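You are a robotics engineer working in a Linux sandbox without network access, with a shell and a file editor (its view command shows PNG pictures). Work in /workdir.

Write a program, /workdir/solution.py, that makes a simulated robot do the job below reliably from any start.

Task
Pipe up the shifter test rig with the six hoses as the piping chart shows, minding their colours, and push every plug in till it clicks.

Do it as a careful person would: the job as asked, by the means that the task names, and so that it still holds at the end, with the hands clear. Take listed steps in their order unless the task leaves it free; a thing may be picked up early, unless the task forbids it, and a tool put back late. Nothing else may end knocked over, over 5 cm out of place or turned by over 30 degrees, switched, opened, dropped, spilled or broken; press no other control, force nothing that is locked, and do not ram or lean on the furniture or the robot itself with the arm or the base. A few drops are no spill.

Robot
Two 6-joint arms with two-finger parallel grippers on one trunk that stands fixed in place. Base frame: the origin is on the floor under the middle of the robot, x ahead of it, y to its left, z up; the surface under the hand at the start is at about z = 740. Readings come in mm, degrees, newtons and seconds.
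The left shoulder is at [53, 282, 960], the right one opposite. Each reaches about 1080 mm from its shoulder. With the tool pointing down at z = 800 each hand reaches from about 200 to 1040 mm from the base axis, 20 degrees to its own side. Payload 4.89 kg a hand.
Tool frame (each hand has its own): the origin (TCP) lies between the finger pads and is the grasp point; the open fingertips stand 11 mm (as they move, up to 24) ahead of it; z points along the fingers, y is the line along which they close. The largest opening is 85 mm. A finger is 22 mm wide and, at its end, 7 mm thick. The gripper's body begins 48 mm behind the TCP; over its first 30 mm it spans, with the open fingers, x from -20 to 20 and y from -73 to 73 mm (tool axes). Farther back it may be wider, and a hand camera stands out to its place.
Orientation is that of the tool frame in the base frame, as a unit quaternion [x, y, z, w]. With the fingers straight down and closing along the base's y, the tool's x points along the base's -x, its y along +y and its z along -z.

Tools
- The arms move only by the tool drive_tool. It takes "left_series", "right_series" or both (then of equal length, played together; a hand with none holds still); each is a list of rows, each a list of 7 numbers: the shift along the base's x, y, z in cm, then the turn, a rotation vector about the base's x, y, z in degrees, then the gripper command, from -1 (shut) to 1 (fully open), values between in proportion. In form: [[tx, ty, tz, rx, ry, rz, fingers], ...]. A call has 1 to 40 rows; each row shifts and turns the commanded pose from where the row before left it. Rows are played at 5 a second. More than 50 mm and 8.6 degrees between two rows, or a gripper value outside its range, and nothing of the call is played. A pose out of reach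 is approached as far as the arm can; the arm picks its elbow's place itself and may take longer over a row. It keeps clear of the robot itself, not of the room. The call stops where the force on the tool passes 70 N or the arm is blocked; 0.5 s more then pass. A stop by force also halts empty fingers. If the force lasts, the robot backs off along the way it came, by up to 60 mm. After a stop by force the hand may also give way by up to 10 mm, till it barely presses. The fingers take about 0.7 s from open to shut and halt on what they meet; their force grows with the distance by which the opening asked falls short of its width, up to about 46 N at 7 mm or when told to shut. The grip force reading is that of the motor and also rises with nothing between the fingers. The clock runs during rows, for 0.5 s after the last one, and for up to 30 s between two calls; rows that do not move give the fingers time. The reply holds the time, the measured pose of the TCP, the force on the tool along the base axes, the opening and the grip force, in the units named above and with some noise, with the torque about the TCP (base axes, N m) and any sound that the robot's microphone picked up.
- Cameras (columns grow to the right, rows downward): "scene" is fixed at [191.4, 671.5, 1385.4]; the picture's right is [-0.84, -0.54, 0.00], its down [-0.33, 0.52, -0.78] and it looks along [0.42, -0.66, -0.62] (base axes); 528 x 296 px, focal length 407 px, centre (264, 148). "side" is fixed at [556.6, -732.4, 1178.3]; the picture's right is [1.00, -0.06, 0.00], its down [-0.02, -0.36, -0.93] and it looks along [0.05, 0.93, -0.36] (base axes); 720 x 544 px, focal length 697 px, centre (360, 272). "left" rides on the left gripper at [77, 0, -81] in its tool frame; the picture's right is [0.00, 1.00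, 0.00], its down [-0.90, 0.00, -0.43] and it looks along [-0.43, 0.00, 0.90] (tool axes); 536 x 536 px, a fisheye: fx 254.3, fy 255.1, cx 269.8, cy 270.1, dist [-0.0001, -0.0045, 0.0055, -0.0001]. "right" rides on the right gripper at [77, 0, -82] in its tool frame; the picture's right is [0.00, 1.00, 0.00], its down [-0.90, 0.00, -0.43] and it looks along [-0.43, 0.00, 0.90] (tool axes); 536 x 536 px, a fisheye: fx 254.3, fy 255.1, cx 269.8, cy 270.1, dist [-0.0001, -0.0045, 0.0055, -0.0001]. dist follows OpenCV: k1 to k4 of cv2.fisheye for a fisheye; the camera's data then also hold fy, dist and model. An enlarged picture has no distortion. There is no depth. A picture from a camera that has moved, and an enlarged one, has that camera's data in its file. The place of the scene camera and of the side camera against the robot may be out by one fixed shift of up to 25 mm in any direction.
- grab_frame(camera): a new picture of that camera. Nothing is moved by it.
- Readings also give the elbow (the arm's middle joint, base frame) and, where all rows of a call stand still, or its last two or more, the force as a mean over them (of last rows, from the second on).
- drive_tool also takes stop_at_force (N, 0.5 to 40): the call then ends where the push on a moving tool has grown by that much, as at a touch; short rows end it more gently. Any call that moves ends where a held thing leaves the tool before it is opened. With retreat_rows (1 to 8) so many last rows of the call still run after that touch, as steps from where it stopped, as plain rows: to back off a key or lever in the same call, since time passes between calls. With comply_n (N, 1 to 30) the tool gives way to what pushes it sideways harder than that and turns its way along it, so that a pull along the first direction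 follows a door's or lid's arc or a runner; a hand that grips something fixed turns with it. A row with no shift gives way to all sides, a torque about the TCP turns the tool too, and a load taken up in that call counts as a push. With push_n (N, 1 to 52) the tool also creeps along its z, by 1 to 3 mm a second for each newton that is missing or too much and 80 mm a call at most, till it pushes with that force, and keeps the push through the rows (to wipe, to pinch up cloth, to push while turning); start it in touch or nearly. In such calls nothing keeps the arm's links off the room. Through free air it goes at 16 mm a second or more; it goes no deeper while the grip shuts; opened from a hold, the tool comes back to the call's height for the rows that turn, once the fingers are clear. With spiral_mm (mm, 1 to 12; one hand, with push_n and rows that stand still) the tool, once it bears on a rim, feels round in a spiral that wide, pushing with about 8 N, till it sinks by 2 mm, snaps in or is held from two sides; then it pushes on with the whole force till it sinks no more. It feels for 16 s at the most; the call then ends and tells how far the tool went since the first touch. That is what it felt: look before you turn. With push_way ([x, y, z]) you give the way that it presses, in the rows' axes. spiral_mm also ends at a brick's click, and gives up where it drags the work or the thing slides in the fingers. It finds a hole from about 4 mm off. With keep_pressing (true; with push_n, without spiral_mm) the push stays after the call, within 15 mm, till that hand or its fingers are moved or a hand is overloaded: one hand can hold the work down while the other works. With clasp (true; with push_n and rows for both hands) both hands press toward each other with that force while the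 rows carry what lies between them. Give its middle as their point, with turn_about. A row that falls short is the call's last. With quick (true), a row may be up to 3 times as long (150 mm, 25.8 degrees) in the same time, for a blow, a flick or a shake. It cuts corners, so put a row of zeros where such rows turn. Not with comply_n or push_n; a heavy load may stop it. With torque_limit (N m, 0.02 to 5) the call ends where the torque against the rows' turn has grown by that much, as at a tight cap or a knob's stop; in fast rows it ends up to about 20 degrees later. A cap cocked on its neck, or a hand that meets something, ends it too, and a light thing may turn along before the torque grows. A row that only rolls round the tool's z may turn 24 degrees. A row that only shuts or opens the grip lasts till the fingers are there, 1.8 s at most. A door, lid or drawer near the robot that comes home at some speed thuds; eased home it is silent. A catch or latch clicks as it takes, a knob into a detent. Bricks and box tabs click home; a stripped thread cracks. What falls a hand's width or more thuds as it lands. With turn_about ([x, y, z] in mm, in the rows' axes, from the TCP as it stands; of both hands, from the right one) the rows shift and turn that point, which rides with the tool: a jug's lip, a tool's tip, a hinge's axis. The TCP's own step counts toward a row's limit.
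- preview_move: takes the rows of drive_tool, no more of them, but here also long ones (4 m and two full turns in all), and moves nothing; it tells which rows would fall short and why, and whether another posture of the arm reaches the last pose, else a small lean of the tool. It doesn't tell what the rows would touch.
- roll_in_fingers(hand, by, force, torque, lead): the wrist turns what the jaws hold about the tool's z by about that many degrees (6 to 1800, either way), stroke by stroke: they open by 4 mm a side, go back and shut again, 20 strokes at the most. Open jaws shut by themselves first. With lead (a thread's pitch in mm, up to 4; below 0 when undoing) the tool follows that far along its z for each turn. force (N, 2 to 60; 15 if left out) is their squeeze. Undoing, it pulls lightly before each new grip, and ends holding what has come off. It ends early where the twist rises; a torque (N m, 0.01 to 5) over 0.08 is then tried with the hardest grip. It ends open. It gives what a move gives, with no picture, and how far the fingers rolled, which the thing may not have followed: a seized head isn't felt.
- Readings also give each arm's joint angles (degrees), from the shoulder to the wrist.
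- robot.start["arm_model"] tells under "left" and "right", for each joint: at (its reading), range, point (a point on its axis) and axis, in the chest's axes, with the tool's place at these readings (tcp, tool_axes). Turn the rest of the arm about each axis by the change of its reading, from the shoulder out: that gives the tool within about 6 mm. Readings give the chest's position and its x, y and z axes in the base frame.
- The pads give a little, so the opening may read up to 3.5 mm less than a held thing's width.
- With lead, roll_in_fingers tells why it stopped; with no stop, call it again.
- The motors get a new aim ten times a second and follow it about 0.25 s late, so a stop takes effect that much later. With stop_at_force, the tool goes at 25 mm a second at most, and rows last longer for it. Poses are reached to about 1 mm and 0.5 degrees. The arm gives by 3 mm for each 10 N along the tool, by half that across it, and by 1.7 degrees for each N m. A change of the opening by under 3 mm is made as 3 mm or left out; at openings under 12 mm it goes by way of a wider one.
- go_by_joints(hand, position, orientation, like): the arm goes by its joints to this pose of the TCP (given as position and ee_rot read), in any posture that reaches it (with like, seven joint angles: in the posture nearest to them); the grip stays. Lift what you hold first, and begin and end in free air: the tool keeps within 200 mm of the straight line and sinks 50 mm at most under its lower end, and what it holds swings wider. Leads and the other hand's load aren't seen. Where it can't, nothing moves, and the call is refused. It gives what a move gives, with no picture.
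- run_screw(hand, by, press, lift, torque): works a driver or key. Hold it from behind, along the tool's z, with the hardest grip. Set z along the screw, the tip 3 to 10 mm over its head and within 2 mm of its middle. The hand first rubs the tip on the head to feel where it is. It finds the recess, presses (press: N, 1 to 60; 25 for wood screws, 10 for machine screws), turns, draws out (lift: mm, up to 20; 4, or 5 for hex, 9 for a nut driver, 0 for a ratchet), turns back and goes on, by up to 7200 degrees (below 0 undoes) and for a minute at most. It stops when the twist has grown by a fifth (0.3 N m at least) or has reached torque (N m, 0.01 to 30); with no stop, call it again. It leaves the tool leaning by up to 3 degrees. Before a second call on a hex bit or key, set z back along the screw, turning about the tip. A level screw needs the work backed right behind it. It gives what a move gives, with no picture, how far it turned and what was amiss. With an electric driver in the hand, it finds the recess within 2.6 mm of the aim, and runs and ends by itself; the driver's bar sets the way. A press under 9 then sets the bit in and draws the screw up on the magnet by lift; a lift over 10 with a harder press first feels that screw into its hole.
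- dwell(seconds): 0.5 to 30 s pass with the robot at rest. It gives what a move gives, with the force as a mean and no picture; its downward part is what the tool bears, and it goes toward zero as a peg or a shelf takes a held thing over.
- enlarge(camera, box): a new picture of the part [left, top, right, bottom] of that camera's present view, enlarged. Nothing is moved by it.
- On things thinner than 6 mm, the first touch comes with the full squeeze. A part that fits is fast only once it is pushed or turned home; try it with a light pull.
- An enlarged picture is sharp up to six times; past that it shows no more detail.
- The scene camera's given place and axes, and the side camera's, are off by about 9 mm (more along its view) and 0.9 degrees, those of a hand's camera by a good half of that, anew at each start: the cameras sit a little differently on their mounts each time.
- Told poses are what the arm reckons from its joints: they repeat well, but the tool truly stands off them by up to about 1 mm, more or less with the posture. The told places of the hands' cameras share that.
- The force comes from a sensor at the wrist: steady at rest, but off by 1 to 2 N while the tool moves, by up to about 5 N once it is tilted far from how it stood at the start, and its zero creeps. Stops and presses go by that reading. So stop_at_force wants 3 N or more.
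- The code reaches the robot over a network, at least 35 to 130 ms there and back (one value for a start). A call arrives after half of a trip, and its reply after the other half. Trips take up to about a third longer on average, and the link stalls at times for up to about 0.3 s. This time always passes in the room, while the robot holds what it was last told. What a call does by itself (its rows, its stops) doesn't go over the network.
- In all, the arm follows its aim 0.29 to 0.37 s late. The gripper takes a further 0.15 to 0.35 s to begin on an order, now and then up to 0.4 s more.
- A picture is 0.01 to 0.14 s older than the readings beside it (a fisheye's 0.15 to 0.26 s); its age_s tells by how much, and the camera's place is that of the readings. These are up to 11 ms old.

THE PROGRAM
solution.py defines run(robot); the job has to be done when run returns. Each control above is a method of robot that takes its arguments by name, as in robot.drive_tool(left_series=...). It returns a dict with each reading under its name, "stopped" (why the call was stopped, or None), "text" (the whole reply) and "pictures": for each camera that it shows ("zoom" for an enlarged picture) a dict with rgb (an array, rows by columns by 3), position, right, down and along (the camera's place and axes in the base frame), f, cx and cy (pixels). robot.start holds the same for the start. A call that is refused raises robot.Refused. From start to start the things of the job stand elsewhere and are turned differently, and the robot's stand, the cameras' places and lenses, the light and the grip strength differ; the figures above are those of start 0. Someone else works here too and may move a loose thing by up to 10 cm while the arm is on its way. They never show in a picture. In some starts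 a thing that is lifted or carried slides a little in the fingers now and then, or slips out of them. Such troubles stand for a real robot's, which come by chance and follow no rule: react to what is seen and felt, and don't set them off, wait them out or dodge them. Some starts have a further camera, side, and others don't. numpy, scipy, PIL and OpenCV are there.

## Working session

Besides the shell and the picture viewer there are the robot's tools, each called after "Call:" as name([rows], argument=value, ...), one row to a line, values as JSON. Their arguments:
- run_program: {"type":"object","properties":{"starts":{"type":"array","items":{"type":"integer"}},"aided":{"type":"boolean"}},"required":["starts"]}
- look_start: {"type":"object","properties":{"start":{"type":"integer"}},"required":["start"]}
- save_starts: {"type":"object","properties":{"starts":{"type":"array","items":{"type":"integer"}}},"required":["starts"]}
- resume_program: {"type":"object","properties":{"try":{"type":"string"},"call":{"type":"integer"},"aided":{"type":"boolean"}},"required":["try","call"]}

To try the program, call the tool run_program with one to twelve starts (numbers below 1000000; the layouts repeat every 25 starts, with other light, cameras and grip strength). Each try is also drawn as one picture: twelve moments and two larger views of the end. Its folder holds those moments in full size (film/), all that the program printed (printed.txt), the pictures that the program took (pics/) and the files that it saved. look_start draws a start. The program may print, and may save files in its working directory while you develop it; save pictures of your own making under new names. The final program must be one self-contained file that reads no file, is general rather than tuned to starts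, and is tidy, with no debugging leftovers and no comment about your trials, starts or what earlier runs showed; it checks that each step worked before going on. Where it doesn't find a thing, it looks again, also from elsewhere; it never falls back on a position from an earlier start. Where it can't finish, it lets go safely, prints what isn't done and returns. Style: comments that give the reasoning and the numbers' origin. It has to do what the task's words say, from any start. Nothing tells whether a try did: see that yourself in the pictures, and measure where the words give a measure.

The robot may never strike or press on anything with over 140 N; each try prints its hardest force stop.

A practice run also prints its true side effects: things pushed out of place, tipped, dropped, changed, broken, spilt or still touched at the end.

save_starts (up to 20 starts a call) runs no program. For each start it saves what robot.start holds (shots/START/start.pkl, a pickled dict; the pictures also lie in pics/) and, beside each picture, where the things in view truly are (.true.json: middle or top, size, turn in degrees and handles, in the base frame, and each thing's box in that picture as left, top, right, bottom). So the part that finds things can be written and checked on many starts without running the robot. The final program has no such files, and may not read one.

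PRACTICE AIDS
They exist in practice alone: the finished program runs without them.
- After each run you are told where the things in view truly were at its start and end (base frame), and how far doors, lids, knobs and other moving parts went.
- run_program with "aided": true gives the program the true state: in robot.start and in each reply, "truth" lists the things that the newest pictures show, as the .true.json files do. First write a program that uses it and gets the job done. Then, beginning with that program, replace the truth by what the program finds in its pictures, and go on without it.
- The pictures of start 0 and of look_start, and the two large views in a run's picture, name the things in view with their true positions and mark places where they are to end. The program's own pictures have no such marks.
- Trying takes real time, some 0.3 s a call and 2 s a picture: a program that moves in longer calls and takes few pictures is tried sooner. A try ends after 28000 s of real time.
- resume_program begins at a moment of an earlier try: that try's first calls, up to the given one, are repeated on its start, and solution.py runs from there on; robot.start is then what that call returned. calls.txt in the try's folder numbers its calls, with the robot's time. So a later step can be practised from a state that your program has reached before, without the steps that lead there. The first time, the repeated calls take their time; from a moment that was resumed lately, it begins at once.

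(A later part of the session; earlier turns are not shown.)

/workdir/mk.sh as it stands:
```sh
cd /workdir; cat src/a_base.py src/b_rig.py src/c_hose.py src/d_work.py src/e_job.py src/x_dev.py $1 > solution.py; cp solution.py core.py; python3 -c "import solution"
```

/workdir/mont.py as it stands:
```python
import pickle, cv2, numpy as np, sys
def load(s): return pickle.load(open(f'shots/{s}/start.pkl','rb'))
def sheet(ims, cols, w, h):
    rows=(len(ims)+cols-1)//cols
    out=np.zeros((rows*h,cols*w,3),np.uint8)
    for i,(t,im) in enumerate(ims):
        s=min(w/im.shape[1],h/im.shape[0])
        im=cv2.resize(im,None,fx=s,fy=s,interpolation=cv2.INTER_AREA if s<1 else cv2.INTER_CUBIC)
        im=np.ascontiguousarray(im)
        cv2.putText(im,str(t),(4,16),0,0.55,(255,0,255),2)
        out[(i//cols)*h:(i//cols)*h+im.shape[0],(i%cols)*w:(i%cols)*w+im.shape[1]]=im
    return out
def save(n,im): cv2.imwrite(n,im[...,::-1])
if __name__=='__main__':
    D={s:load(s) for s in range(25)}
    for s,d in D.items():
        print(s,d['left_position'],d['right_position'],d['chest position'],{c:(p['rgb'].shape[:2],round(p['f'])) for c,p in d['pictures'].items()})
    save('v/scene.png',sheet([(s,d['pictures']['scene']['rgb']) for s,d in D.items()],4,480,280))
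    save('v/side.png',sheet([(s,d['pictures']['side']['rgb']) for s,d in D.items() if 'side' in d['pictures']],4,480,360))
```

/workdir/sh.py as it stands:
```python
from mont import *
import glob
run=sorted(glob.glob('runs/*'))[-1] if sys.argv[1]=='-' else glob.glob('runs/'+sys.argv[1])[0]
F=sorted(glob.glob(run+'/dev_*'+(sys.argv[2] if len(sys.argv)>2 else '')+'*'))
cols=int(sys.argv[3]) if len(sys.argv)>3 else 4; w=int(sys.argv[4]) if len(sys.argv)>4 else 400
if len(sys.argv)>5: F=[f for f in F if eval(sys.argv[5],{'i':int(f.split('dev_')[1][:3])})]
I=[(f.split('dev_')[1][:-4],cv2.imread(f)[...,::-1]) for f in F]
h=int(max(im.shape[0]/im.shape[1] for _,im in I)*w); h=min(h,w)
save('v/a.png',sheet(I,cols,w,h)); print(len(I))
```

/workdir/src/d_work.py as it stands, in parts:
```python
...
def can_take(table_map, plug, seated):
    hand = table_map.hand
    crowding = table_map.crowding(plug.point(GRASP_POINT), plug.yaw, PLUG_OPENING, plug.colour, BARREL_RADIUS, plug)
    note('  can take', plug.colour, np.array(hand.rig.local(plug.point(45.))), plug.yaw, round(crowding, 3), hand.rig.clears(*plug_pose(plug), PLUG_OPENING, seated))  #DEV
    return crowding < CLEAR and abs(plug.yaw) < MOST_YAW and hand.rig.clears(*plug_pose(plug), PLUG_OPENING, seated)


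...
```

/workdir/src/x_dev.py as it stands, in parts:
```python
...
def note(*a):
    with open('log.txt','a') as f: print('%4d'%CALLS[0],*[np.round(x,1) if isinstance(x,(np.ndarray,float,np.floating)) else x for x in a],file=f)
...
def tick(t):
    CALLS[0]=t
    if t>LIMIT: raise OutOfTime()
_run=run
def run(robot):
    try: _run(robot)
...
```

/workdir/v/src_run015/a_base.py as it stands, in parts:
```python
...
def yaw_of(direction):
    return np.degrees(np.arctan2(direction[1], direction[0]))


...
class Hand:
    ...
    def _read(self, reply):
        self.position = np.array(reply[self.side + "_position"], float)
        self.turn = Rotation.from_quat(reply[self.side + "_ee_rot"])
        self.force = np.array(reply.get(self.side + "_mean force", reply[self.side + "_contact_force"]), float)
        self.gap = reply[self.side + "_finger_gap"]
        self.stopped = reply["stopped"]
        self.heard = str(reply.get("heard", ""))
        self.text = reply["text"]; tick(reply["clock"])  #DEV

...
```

View /workdir/v/a.png

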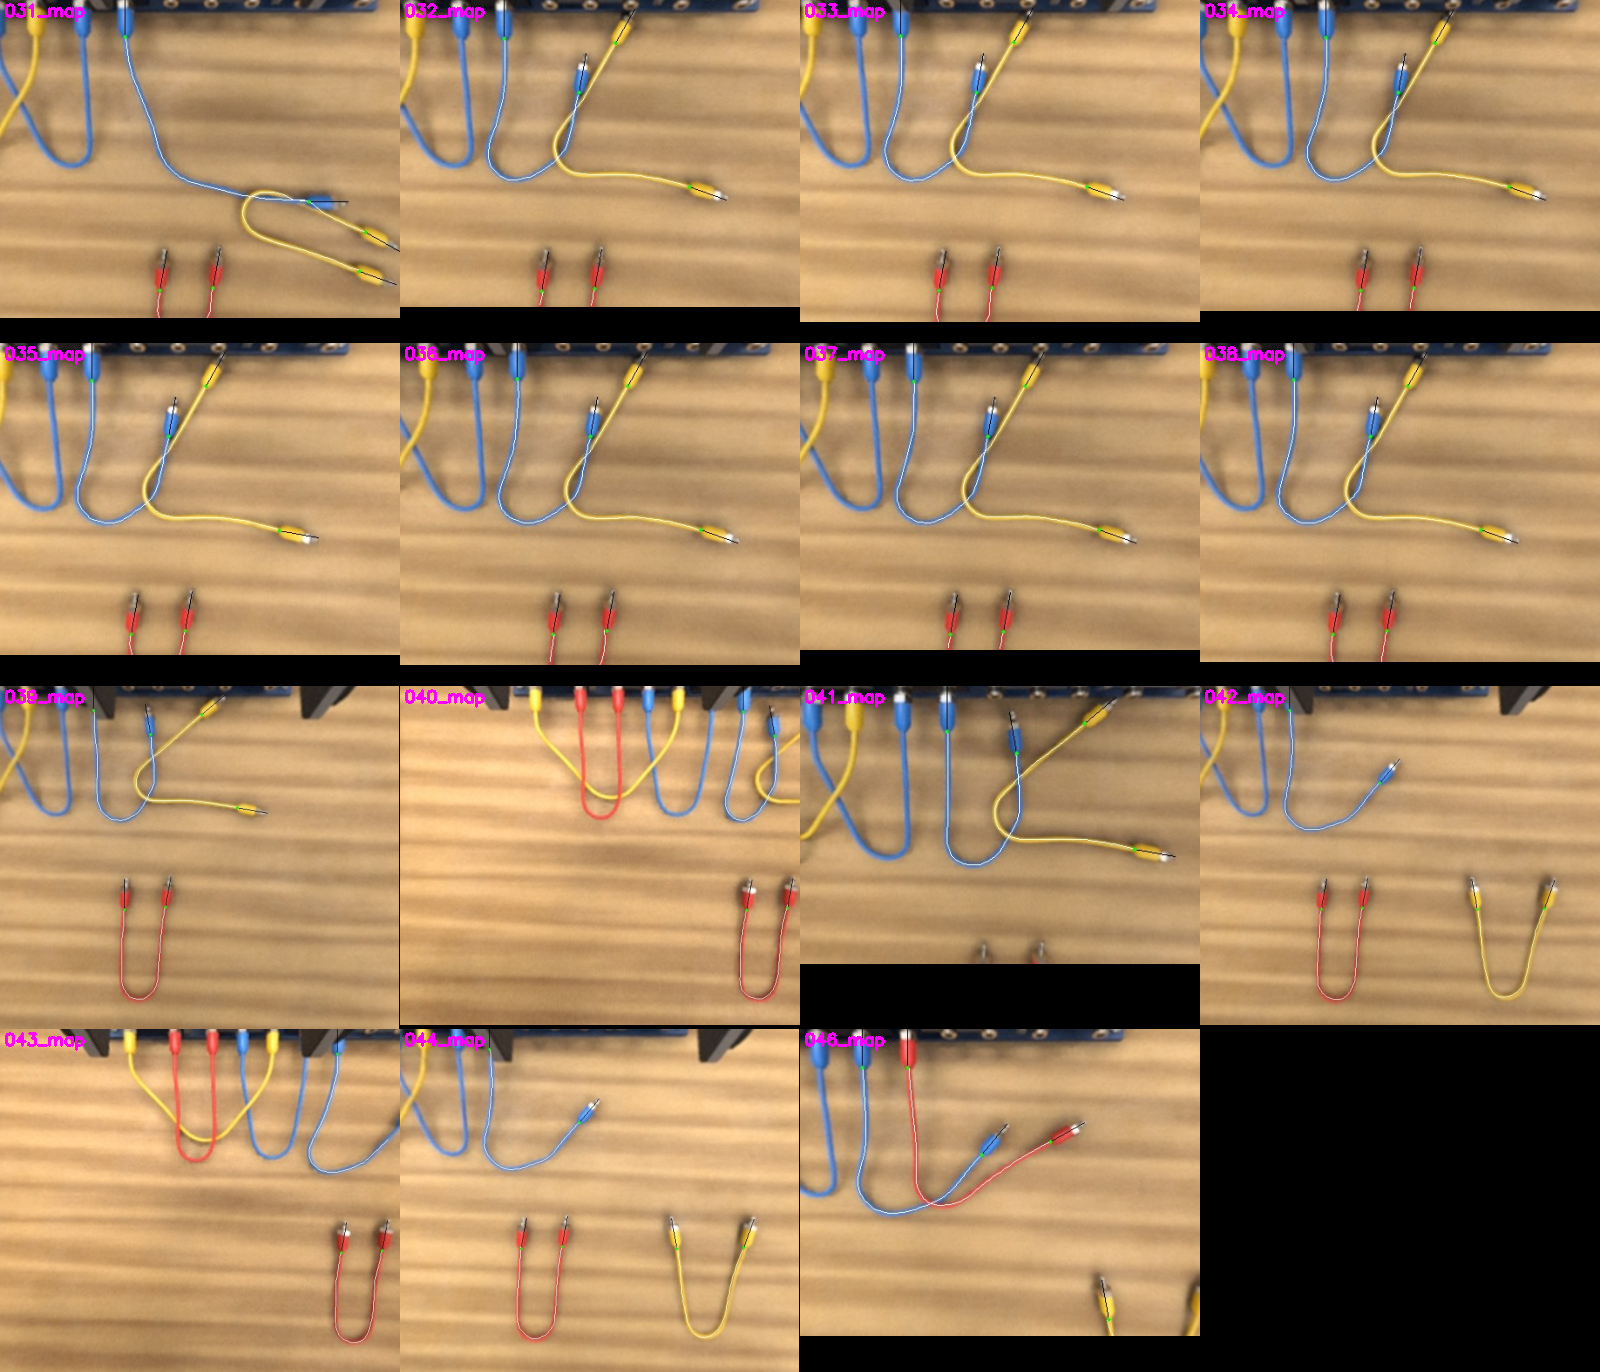

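```bash
cd /workdir; python3 - <<'E'
def sub(path, old, new):
    s=open(path).read(); assert s.count(old)==1,(path,old,s.count(old)); open(path,'w').write(s.replace(old,new))
sub('src/a_base.py','''self.text = reply["text"]; tick(reply["clock"])  #DEV''','''self.text = reply["text"]; tick(reply["clock"]); watch(self)  #DEV''')
s=open('src/x_dev.py').read()
s=s.replace("_run=run\n","""def watch(h):
    if (h.stopped and 'changed by as much' not in h.stopped) or (h.heard and h.heard not in ('snap','None','[]')) or np.linalg.norm(h.force)>58:
        import traceback
        note('WATCH',h.side,h.position,'yaw',yaw_of(h.turn.apply([0,1,0]))-90,'F',h.force,h.stopped,h.heard,[f.name+str(f.lineno) for f in traceback.extract_stack()[-7:-2]])
_run=run
""")
open('src/x_dev.py','w').write(s)
sub('src/d_work.py',"plug.yaw, round(crowding, 3), hand","plug.yaw, '%.3f' % crowding, hand")
E
sh mk.sh
```

```text
(no output)
```

Call:
run_program(starts=[8])

```text
start 8: the program ran to its end; ended at 1007 s after 492 calls; force stops 0; side effects: none; picture: runs/017_start8/film.png
truly, at the start (base frame, mm): blue hose middle [550.0, 101.0, 743.0]; blue hose plug middle [644.0, 65.0, 747.0], turned -126.0 degrees; blue hose plug middle [614.0, 23.0, 747.0], turned -126.0 degrees; blue hose middle [621.0, -158.0, 743.0]; blue hose plug middle [717.0, -129.0, 747.0], turned -89.0 degrees; blue hose plug middle [718.0, -181.0, 747.0], turned -89.0 degrees; red hose middle [616.0, 99.0, 751.0]; red hose plug middle [677.0, 178.0, 747.0], turned -53.0 degrees; red hose plug middle [708.0, 136.0, 747.0], turned -53.0 degrees; red hose middle [514.0, -9.0, 743.0]; red hose plug middle [612.0, -33.0, 747.0], turned -119.0 degrees; red hose plug middle [586.0, -79.0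, 747.0], turned -119.0 degrees; yellow hose middle [616.0, 245.0, 743.0]; yellow hose plug middle [705.0, 292.0, 747.0], turned -77.0 degrees; yellow hose plug middle [717.0, 241.0, 747.0], turned -77.0 degrees; yellow hose middle [565.0, -290.0, 743.0]
truly, at the end (base frame, mm): blue hose middle [631.0, 62.0, 767.0]; blue hose plug middle [725.0, 103.0, 785.0], turned -90.0 degrees; blue hose plug middle [725.0, 18.0, 785.0], turned -90.0 degrees; blue hose middle [631.0, -66.0, 766.0]; blue hose plug middle [725.0, -24.0, 785.0], turned -90.0 degrees; blue hose plug middle [725.0, -109.0, 785.0], turned -90.0 degrees; red hose middle [629.0, 161.0, 775.0]; red hose plug middle [725.0, 193.0, 785.0], turned -89.0 degrees; red hose plug middle [724.0, 143.0, 785.0], turned -89.0 degrees; red hose middle [633.0, -135.0, 769.0]; red hose plug middle [725.0, -69.0, 785.0], turned -90.0 degrees; red hose plug middle [725.0, -199.0, 785.0], turned -90.0 degrees; yellow hose middle [641.0, 156.0, 772.0]; yellow hose plug middle [725.0, 253.0, 785.0], turned -90.0 degrees; yellow hose plug middle [725.0, 63.0, 785.0], turned -90.0 degrees; yellow hose middle [632.0, -201.0, 770.0]
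All twelve plugs are home.
```

```bash
cd /workdir; sh lg.sh 017; grep WATCH runs/017_start8/log.txt; python3 - <<'E'
def rd(p):
    L=[l.split() for l in open(p+'/calls.txt')]; t=[0]+[float(l[1]) for l in L]
    return [(int(l[0]),t[i+1],round(t[i+1]-t[i],1),l[3][0],' '.join(l[4:])) for i,l in enumerate(L)]
a,b=rd('runs/016_start8'),rd('runs/017_start8')
print([x for x in a if x[4]])
print(' '.join('%d:%s%s'%(x[0],x[3],x[2]) for x in a[:150]))
print(' '.join('%d:%s%s'%(x[0],x[3],x[2]) for x in b[:150]))
E
grep -h 'dragged\|carried\|eased\|shut' runs/016_start8/log.txt | cut -c1-120 | awk '{print}' | head -70
```

```text
== runs/017_start8
rough0.7 cal0.0[7,6,5,4,5] cal0.1[7,6,6,4,5] | 78 Tr-1 p0.0 | 121 Tb1 | 134 Ty-1 p0.0 | 167 Ty1 p0.0 | 206 Tb-1 p0.0 | 244 Tr1 p0.0 | 293 Tb1 p0.0 | 337 b21/2: (257,16,-10) r-4.7,s1.0 LOWERED(22.4 stopped in row 7 (left ha) SHUT17.3 | 362 b21/2: (257,17,-10) r-5.7,s1.0 e6.7 P24* S0.7 | 417 b21/1: (111,215,70) e6.5 P26* S0.7 | 460 y66/2: (243,300,0) e6.2 P24* S1.1 | 513 y66/1: (170,256,90) e6.2 P27* S0.6 | 560 r146/2: (271,152,-10) e5.9 P38 P46* S-0.5 | 618 r146/1: (174,340,90) e5.7 P29* S0.9 | 667 b-21/2: (260,-135,10) e5.8 P26* S0.4 | 725 b-21/1: (196,-211,-100) e6.5 P25* S0.9 | 775 r-66/2: (258,-14,10) e6.3 P27* S0.8 | 831 r-66/1: (46,-223,-40) e6.9 P25* S1. | 873 y-146/2: (248,-290,0) e6.3 P27* S0.9 | 928 y-146/1: (175,-333,-90) e5.0 P25* S1.3 S1.4 S1.1 S0.9 S0.7 S0.3 S0.4 S0.8 S1. S0.7 S-0.3 S0.9 S1.
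1003 All twelve plugs are home.
[]
1:d2.4 2:d2.3 3:d1.9 4:d3.0 5:d1.1 6:d0.9 7:d1.5 8:d3.0 9:d1.1 10:d0.9 11:d1.2 12:d2.9 13:e0.1 14:d2.6 15:e0.1 16:d3.3 17:e0.1 18:d2.5 19:e0.1 20:d2.1 21:e0.1 22:d1.2 23:d2.8 24:d2.7 25:d1.9 26:d3.1 27:d1.1 28:d0.9 29:d1.5 30:d3.1 31:d0.6 32:d0.9 33:d1.3 34:d2.9 35:e0.1 36:d2.5 37:e0.1 38:d3.3 39:e0.1 40:d2.4 41:e0.1 42:d2.2 43:e0.1 44:d1.2 45:d2.5 46:g0.1 47:d3.4 48:d2.9 49:g0.1 50:d3.4 51:d3.9 52:g0.0 53:d4.2 54:d1.5 55:d1.5 56:d2.5 57:d2.1 58:d1.7 59:d11.7 60:d1.5 61:d1.2 62:d3.3 63:g0.1 64:d3.5 65:d2.8 66:g0.1 67:d3.4 68:g0.1 69:d3.1 70:g0.1 71:d3.4 72:d2.9 73:g0.1 74:d3.6 75:d3.3 76:g0.1 77:d3.0 78:g0.1 79:d3.4 80:d2.9 81:g0.0 82:d3.7 83:d3.3 84:g0.1 85:d4.1 86:d1.5 87:d2.5 88:d2.2 89:d1.6 90:d12.0 91:d1.5 92:d1.3 93:d3.2 94:g0.1 95:d3.3 96:d3.0 97:g0.0 98:d3.6 99:d3.5 100:g0.1 101:d4.0 102:d1.5 103:d1.4 104:d2.6 105:d2.1 106:d1.7 107:d12.4 108:d1.5 109:d1.3 110:d3.1 111:g0.1 112:d2.9 113:d2.9 114:g0.1 115:d3.6 116:g0.1 117:d3.9 118:d1.5 119:d1.4 120:d2.6 121:d2.0 122:d1.7 123:d11.1 124:d1.5 125:d1.3 126:d3.3 127:g0.1 128:d3.4 129:d3.0 130:g0.3 131:d3.5 132:d1.5 133:d1.5 134:d2.6 135:d1.9 136:d1.7 137:d14.4 138:d1.5 139:d1.3 140:d3.3 141:g0.1 142:d3.7 143:d3.2 144:g0.1 145:d3.7 146:d1.5 147:d1.5 148:d2.5 149:d2.1 150:d1.7
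1:d2.3 2:d2.3 3:d1.8 4:d3.2 5:d1.1 6:d0.8 7:d1.5 8:d3.1 9:d1.1 10:d0.9 11:d1.3 12:d2.9 13:e0.1 14:d2.5 15:e0.1 16:d3.3 17:e0.0 18:d2.5 19:e0.1 20:d2.1 21:e0.1 22:d1.2 23:d3.1 24:d2.5 25:d1.9 26:d3.0 27:d1.1 28:d0.9 29:d1.4 30:d3.0 31:d1.1 32:d0.9 33:d1.3 34:d2.9 35:e0.1 36:d2.4 37:e0.1 38:d3.3 39:e0.1 40:d2.4 41:e0.1 42:d2.1 43:e0.1 44:d1.2 45:d2.5 46:g0.1 47:d3.2 48:d2.9 49:g0.1 50:d3.1 51:d4.0 52:g0.0 53:d3.5 54:d1.5 55:d1.5 56:d2.5 57:d2.1 58:d1.7 59:d11.7 60:d1.3 61:d1.2 62:d3.3 63:g0.1 64:d3.3 65:d2.9 66:g0.1 67:d3.1 68:g0.0 69:d2.9 70:g0.1 71:d3.1 72:d2.9 73:g0.1 74:d3.6 75:g0.1 76:d3.1 77:d1.5 78:d1.5 79:d2.5 80:d2.1 81:d1.7 82:d11.1 83:d1.5 84:d1.3 85:d3.3 86:g0.1 87:d2.9 88:d2.9 89:g0.1 90:d3.4 91:d1.4 92:d1.5 93:d2.6 94:d2.1 95:d1.5 96:d14.3 97:d1.5 98:d1.3 99:d3.3 100:g0.1 101:d3.0 102:d3.3 103:g0.1 104:d3.2 105:d1.5 106:d1.5 107:d2.5 108:d2.1 109:d1.5 110:d13.6 111:d1.5 112:d1.3 113:d3.0 114:g0.1 115:d3.3 116:d3.7 117:g0.1 118:d4.4 119:d1.5 120:d1.5 121:d2.6 122:d2.1 123:d1.7 124:d16.4 125:d1.5 126:d1.3 127:d3.1 128:g0.0 129:d2.9 130:d2.9 131:g0.1 132:d3.1 133:d3.3 134:g0.1 135:d4.0 136:d1.5 137:d1.5 138:d2.5 139:d2.1 140:d1.7 141:d12.7 142:d1.5 143:d1.3 144:d3.3 145:g0.1 146:d2.7 147:d2.7 148:g0.1 149:d3.7 150:d2.8
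  99   shut [461.7  -9.7 764.7] aim-err [ 0.2  0.7 -0.2] F [ 0.3 -0.2 -0.2] gap 4.3  
 110   dragged [316.1 -93.5 766.4] aim-err [1.  0.4 0.1] F [ 0.9  0.  -0.5] gap 4.3  
 171   shut [504.7 102.4 764.2] aim-err [0. 0. 0.] F [0.9 0.4 0.7] gap 4.3  
 183   dragged [324.3  47.6 766.7] aim-err [ 0.5 -0.3 -0.1] F [1.1 0.2 0.4] gap 4.1  
 216   shut [482.4  71.1 764.9] aim-err [ 0.4 -0.4 -0.3] F [1.1 0.4 0.4] gap 3.2  
 229   dragged [313.6 165.3 766.7] aim-err [ 0.3 -0.2 -0.1] F [0.7 0.4 0.4] gap 3.2  
 257   shut [ 514.8 -289.8  764.2] aim-err [0. 0. 0.] F [ 0.3  0.1 -0.3] gap 4.3  
 268   dragged [ 320.  -303.4  766.8] aim-err [ 0.3  0.5 -0.3] F [ 0.6 -0.1 -0.5] gap 4.3  
 294   shut [570.4 260.  764.5] aim-err [-0.2 -0.1  0. ] F [1.2 0.6 0.9] gap 4.3  
 308   dragged [334.8 342.1 766.4] aim-err [-0.3  0.5  0.2] F [1.  0.2 0.7] gap 4.3  
 335   shut [ 572.9 -133.8  765. ] aim-err [-0.1 -0.3 -0.5] F [ 0.4 -0.5 -0.4] gap 4.3  
 348   dragged [ 314.9 -173.3  766.8] aim-err [ 0.2 -0.3 -0.3] F [ 0.4 -0.3  0.3] gap 4.3  
 376   shut [450.7  48.  764.5] aim-err [ 0.1  0.3 -0.1] F [0.5 0.3 1. ] gap 14.3  
 391   carried [687.9  18.8 826.7] aim-err [0.4 0.  0.2] F [0.1 0.1 0. ] gap 14.3  
 408   eased [715.6  17.7 801.1] aim-err [2.4 0.6 2.4] F [-6.2 -0.3 -4.2] gap 14.3  
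 430   shut [632.6 175.4 765.2] aim-err [0.3 0.3 0.1] F [1.  0.1 0.5] gap 14.3  
 437   carried [688.1 103.3 826.8] aim-err [-0.1  0.4 -0.1] F [0.6 0.3 0.7] gap 14.3  
 454   eased [715.1 103.  801.2] aim-err [-0.3  0.5  2.5] F [ 1.6 -3.6 -4. ] gap 14.3  
 477   shut [460.4 296.6 766.1] aim-err [-0.2  0.5 -0.2] F [ 0.6 -0.4  0.6] gap 14.3  
 495   carried [690.5  64.2 828.1] aim-err [-0.  -0.6 -1. ] F [ 0.4  0.3 -0.4] gap 14.3  
 510   eased [716.6  62.5 803.5] aim-err [1.7 0.6 2.2] F [-1.1 -3.  -3.9] gap 14.3  
 534   shut [570.6 225.2 766.7] aim-err [-0.1 -0.  -0.8] F [ 0.3 -0.1  0.9] gap 14.3  
 544   carried [689.9 253.7 828.7] aim-err [ 0.8  0.  -1. ] F [ 0.2 -0.4  0.1] gap 14.3  
 559   eased [716.9 252.6 804.1] aim-err [0.9 1.2 1.6] F [-1.3 -2.8 -3.9] gap 14.3  
 579   shut [442.8 134.8 766.3] aim-err [-0.2  0.3 -0.4] F [ 0.2 -0.2  0.5] gap 14.0  
 595   carried [691.  143.1 827.4] aim-err [-0.3  0.6 -0.1] F [ 0.3  0.3 -0.5] gap 14.0  
 612   eased [717.  142.7 802.9] aim-err [0.9 0.4 2.4] F [-2.4 -0.7 -4.5] gap 14.0  
 634   shut [610.3 305.9 765.6] aim-err [0.3 0.2 0.3] F [ 0.8 -0.3  0.1] gap 14.3  
 643   carried [690.5 193.4 827. ] aim-err [-0.3  0.2 -0.4] F [ 0.4 -0.1 -0.3] gap 14.3  
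 660   eased [717.3 192.4 803. ] aim-err [ 0.9 -0.   1.8] F [-3.6 -1.2 -3.3] gap 14.3  
 836   shut [439.7 -32.5 766.3] aim-err [-0.3 -0.5 -0.5] F [ 0.3 -0.2  0.2] gap 14.3  
 853   carried [689.  -69.2 827.1] aim-err [-0.   0.6  0.2] F [ 0.6 -0.6 -0.1] gap 14.3  
 868   eased [715.4 -68.8 803.9] aim-err [ 1.4 -0.5  1.5] F [-2.9  0.9 -3.6] gap 14.3  
 890   shut [ 653.8 -225.5  766.3] aim-err [ 0.5 -0.7 -0.5] F [ 0.2 -0.2  0.4] gap 14.3  
 895   carried [ 687.8 -198.8  827.4] aim-err [ 0.2  0.2 -0.1] F [-0.1 -0.3 -0.3] gap 14.3  
 912   eased [ 715.2 -198.8  803.7] aim-err [ 1.2 -0.5  2.3] F [-4.9  1.4 -3.2] gap 14.3  
 934   shut [ 447.3 -276.2  766. ] aim-err [ 0.6  0.5 -0.2] F [ 0.3 -0.2  0.3] gap 14.3  
 950   carried [ 686.8 -149.3  826.5] aim-err [1.3 0.5 0.5] F [ 0.4 -0.9 -0.5] gap 14.3  
 967   eased [ 714.6 -149.2  803.7] aim-err [ 1.6 -0.9  1.7] F [-2.9  1.2 -1.4] gap 14.3  
 989   shut [ 556.2 -303.8  766.5] aim-err [ 0.2  0.3 -0.7] F [ 0.6 -0.7 -0. ] gap 14.3  
1000   carried [ 689.4 -259.5  828.1] aim-err [-0.2  0.8 -0.6] F [-0.2 -0.7 -0.2] gap 14.3  
1015   eased [ 716.8 -258.9  804.2] aim-err [-0.3 -0.6  2.1] F [-1.8  1.7 -4.2] gap 14.3  
1074   shut [ 446.6 -151.   765.2] aim-err [ 0.7 -0.1  0.6] F [ 0.1 -0.3  0.5] gap 14.3  
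1090   carried [687.2 -24.  826. ] aim-err [0.7 0.4 0.2] F [ 0.6 -0.4 -0.4] gap 14.0  
1103   eased [715.  -23.8 802.1] aim-err [ 0.2 -1.2  2.5] F [-1.4  2.7 -3.8] gap 14.0  
1126   shut [ 549.8 -180.7  765.3] aim-err [0.7 0.5 0.5] F [ 0.4 -0.5  0.2] gap 14.0  
1137   carried [ 689.1 -109.2  826.6] aim-err [ 0.2  0.5 -0.3] F [-0.4 -0.1 -0.5] gap 14.0  
1154   eased [ 717.1 -109.1  802.2] aim-err [ 1.2 -1.   2.4] F [-1.8  2.6 -3.8] gap 14.0  
```

```bash
cd /workdir; grep -h ' table ' runs/016_*/log.txt | cut -c1-100;  awk '$1>=150 && $1<=200' runs/016_start5/log.txt | cut -c1-170; python3 sh.py 016_start5 map 5 320 'i>=4 and i<=40'
```

```text
  17 table [np.float64(740.0), np.float64(740.0)]
  51 table [np.float64(740.0), np.float64(740.0)]
  18 table [np.float64(739.8), np.float64(739.8)]
  55 table [np.float64(739.9), np.float64(740.1)]
  18 table [np.float64(739.6), np.float64(739.8)]
  53 table [np.float64(740.0), np.float64(740.1)]
  18 table [np.float64(740.2), np.float64(740.2)]
  54 table [np.float64(739.7), np.float64(739.8)]
  18 table [np.float64(739.9), np.float64(740.0)]
  53 table [np.float64(739.8), np.float64(739.9)]
  18 table [np.float64(739.9), np.float64(739.9)]
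  53 table [np.float64(739.8), np.float64(739.8)]
 150   pic 6 map
 150   hoses [('r', None, 77), ('y', None, 79), ('b', None, 78), ('b', None, 78)]
 157   pic 7 map
 157   hoses [('r', None, 75), ('r', None, 78), ('y', None, 76), ('b', None, 77), ('b', None, -3)]
 157 tow blue 1
 161   pic 8 map
 161   hoses [('r', None, 74), ('b', None, 78)]
 161   pinch blue at 48 wanted [np.int64(30), np.int64(48)] of 78 cost 0.0 yaw 10.5
 173   lowered [585.6 -79.1 764.1] aim-err [ 0.4 -0.3  0.2] F [0.3 0.2 0.8] gap 16.0  
 174   shut [585.7 -79.1 764.2] aim-err [ 0.3 -0.3  0.1] F [0.5 0.3 0.2] gap 4.3  
 185   dragged [416.1 -13.6 767.5] aim-err [0. 0. 0.] F [-0.   0.4  2.7] gap 4.3 stopped in row 17 (left hand): the force on the tool changed by as much as was asked; the
 192   pic 9 map
 192   hoses [('r', None, 78), ('r', None, 75), ('y', None, 77), ('b', None, 79)]
 199   pic 10 map
 199   hoses [('r', None, -76), ('r', None, -1), ('y', None, 79), ('b', None, 80), ('b', None, 79)]
 199 tow blue -1
26
```

View /workdir/v/a.png

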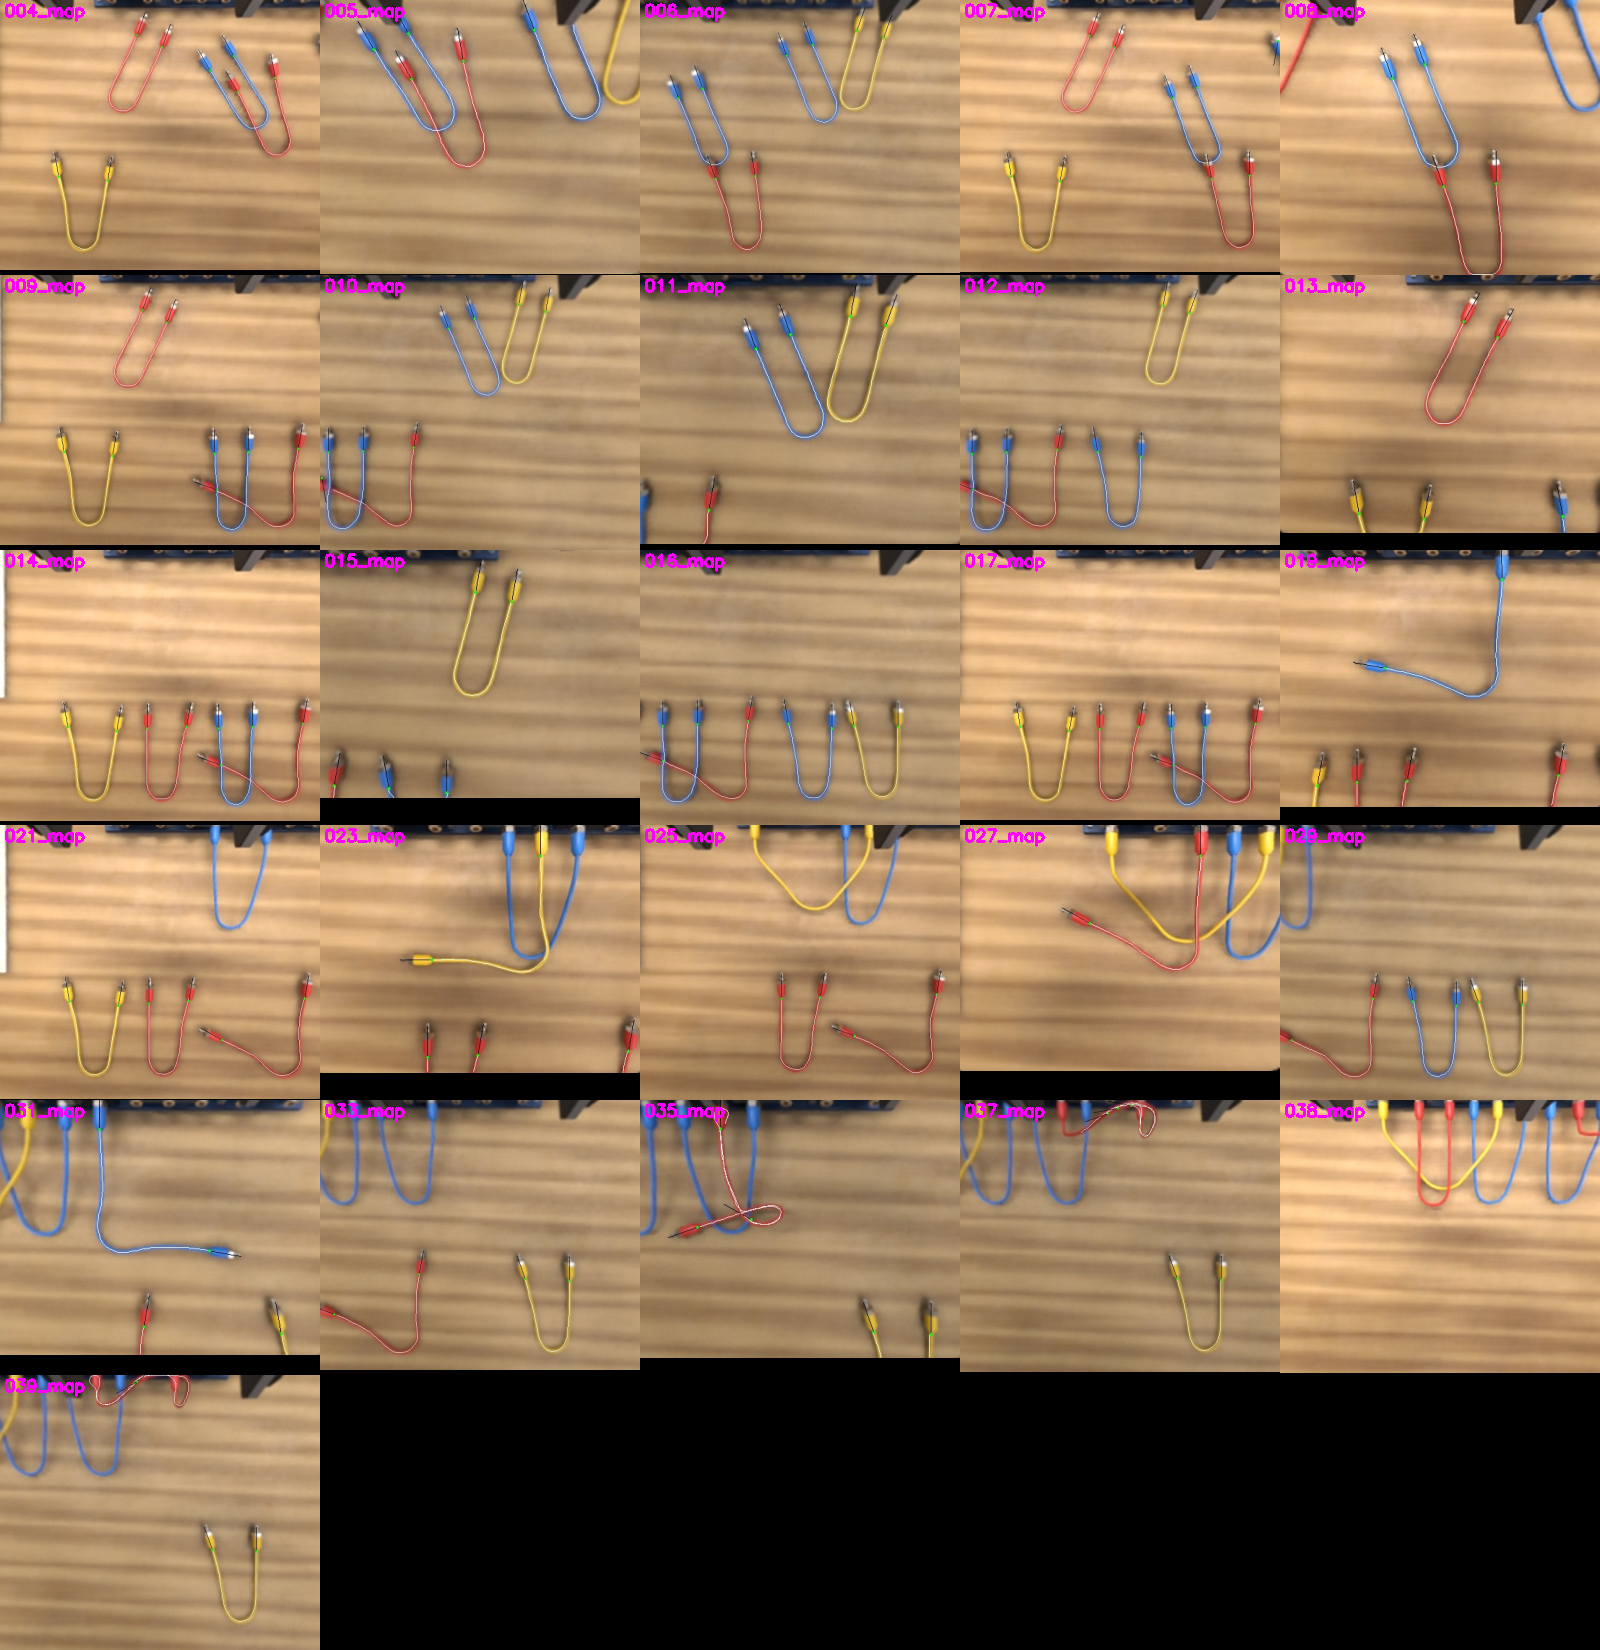

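```bash
cd /workdir; python3 sh.py 016_start7 map 5 320 'i<=29'
```

```text
23
```

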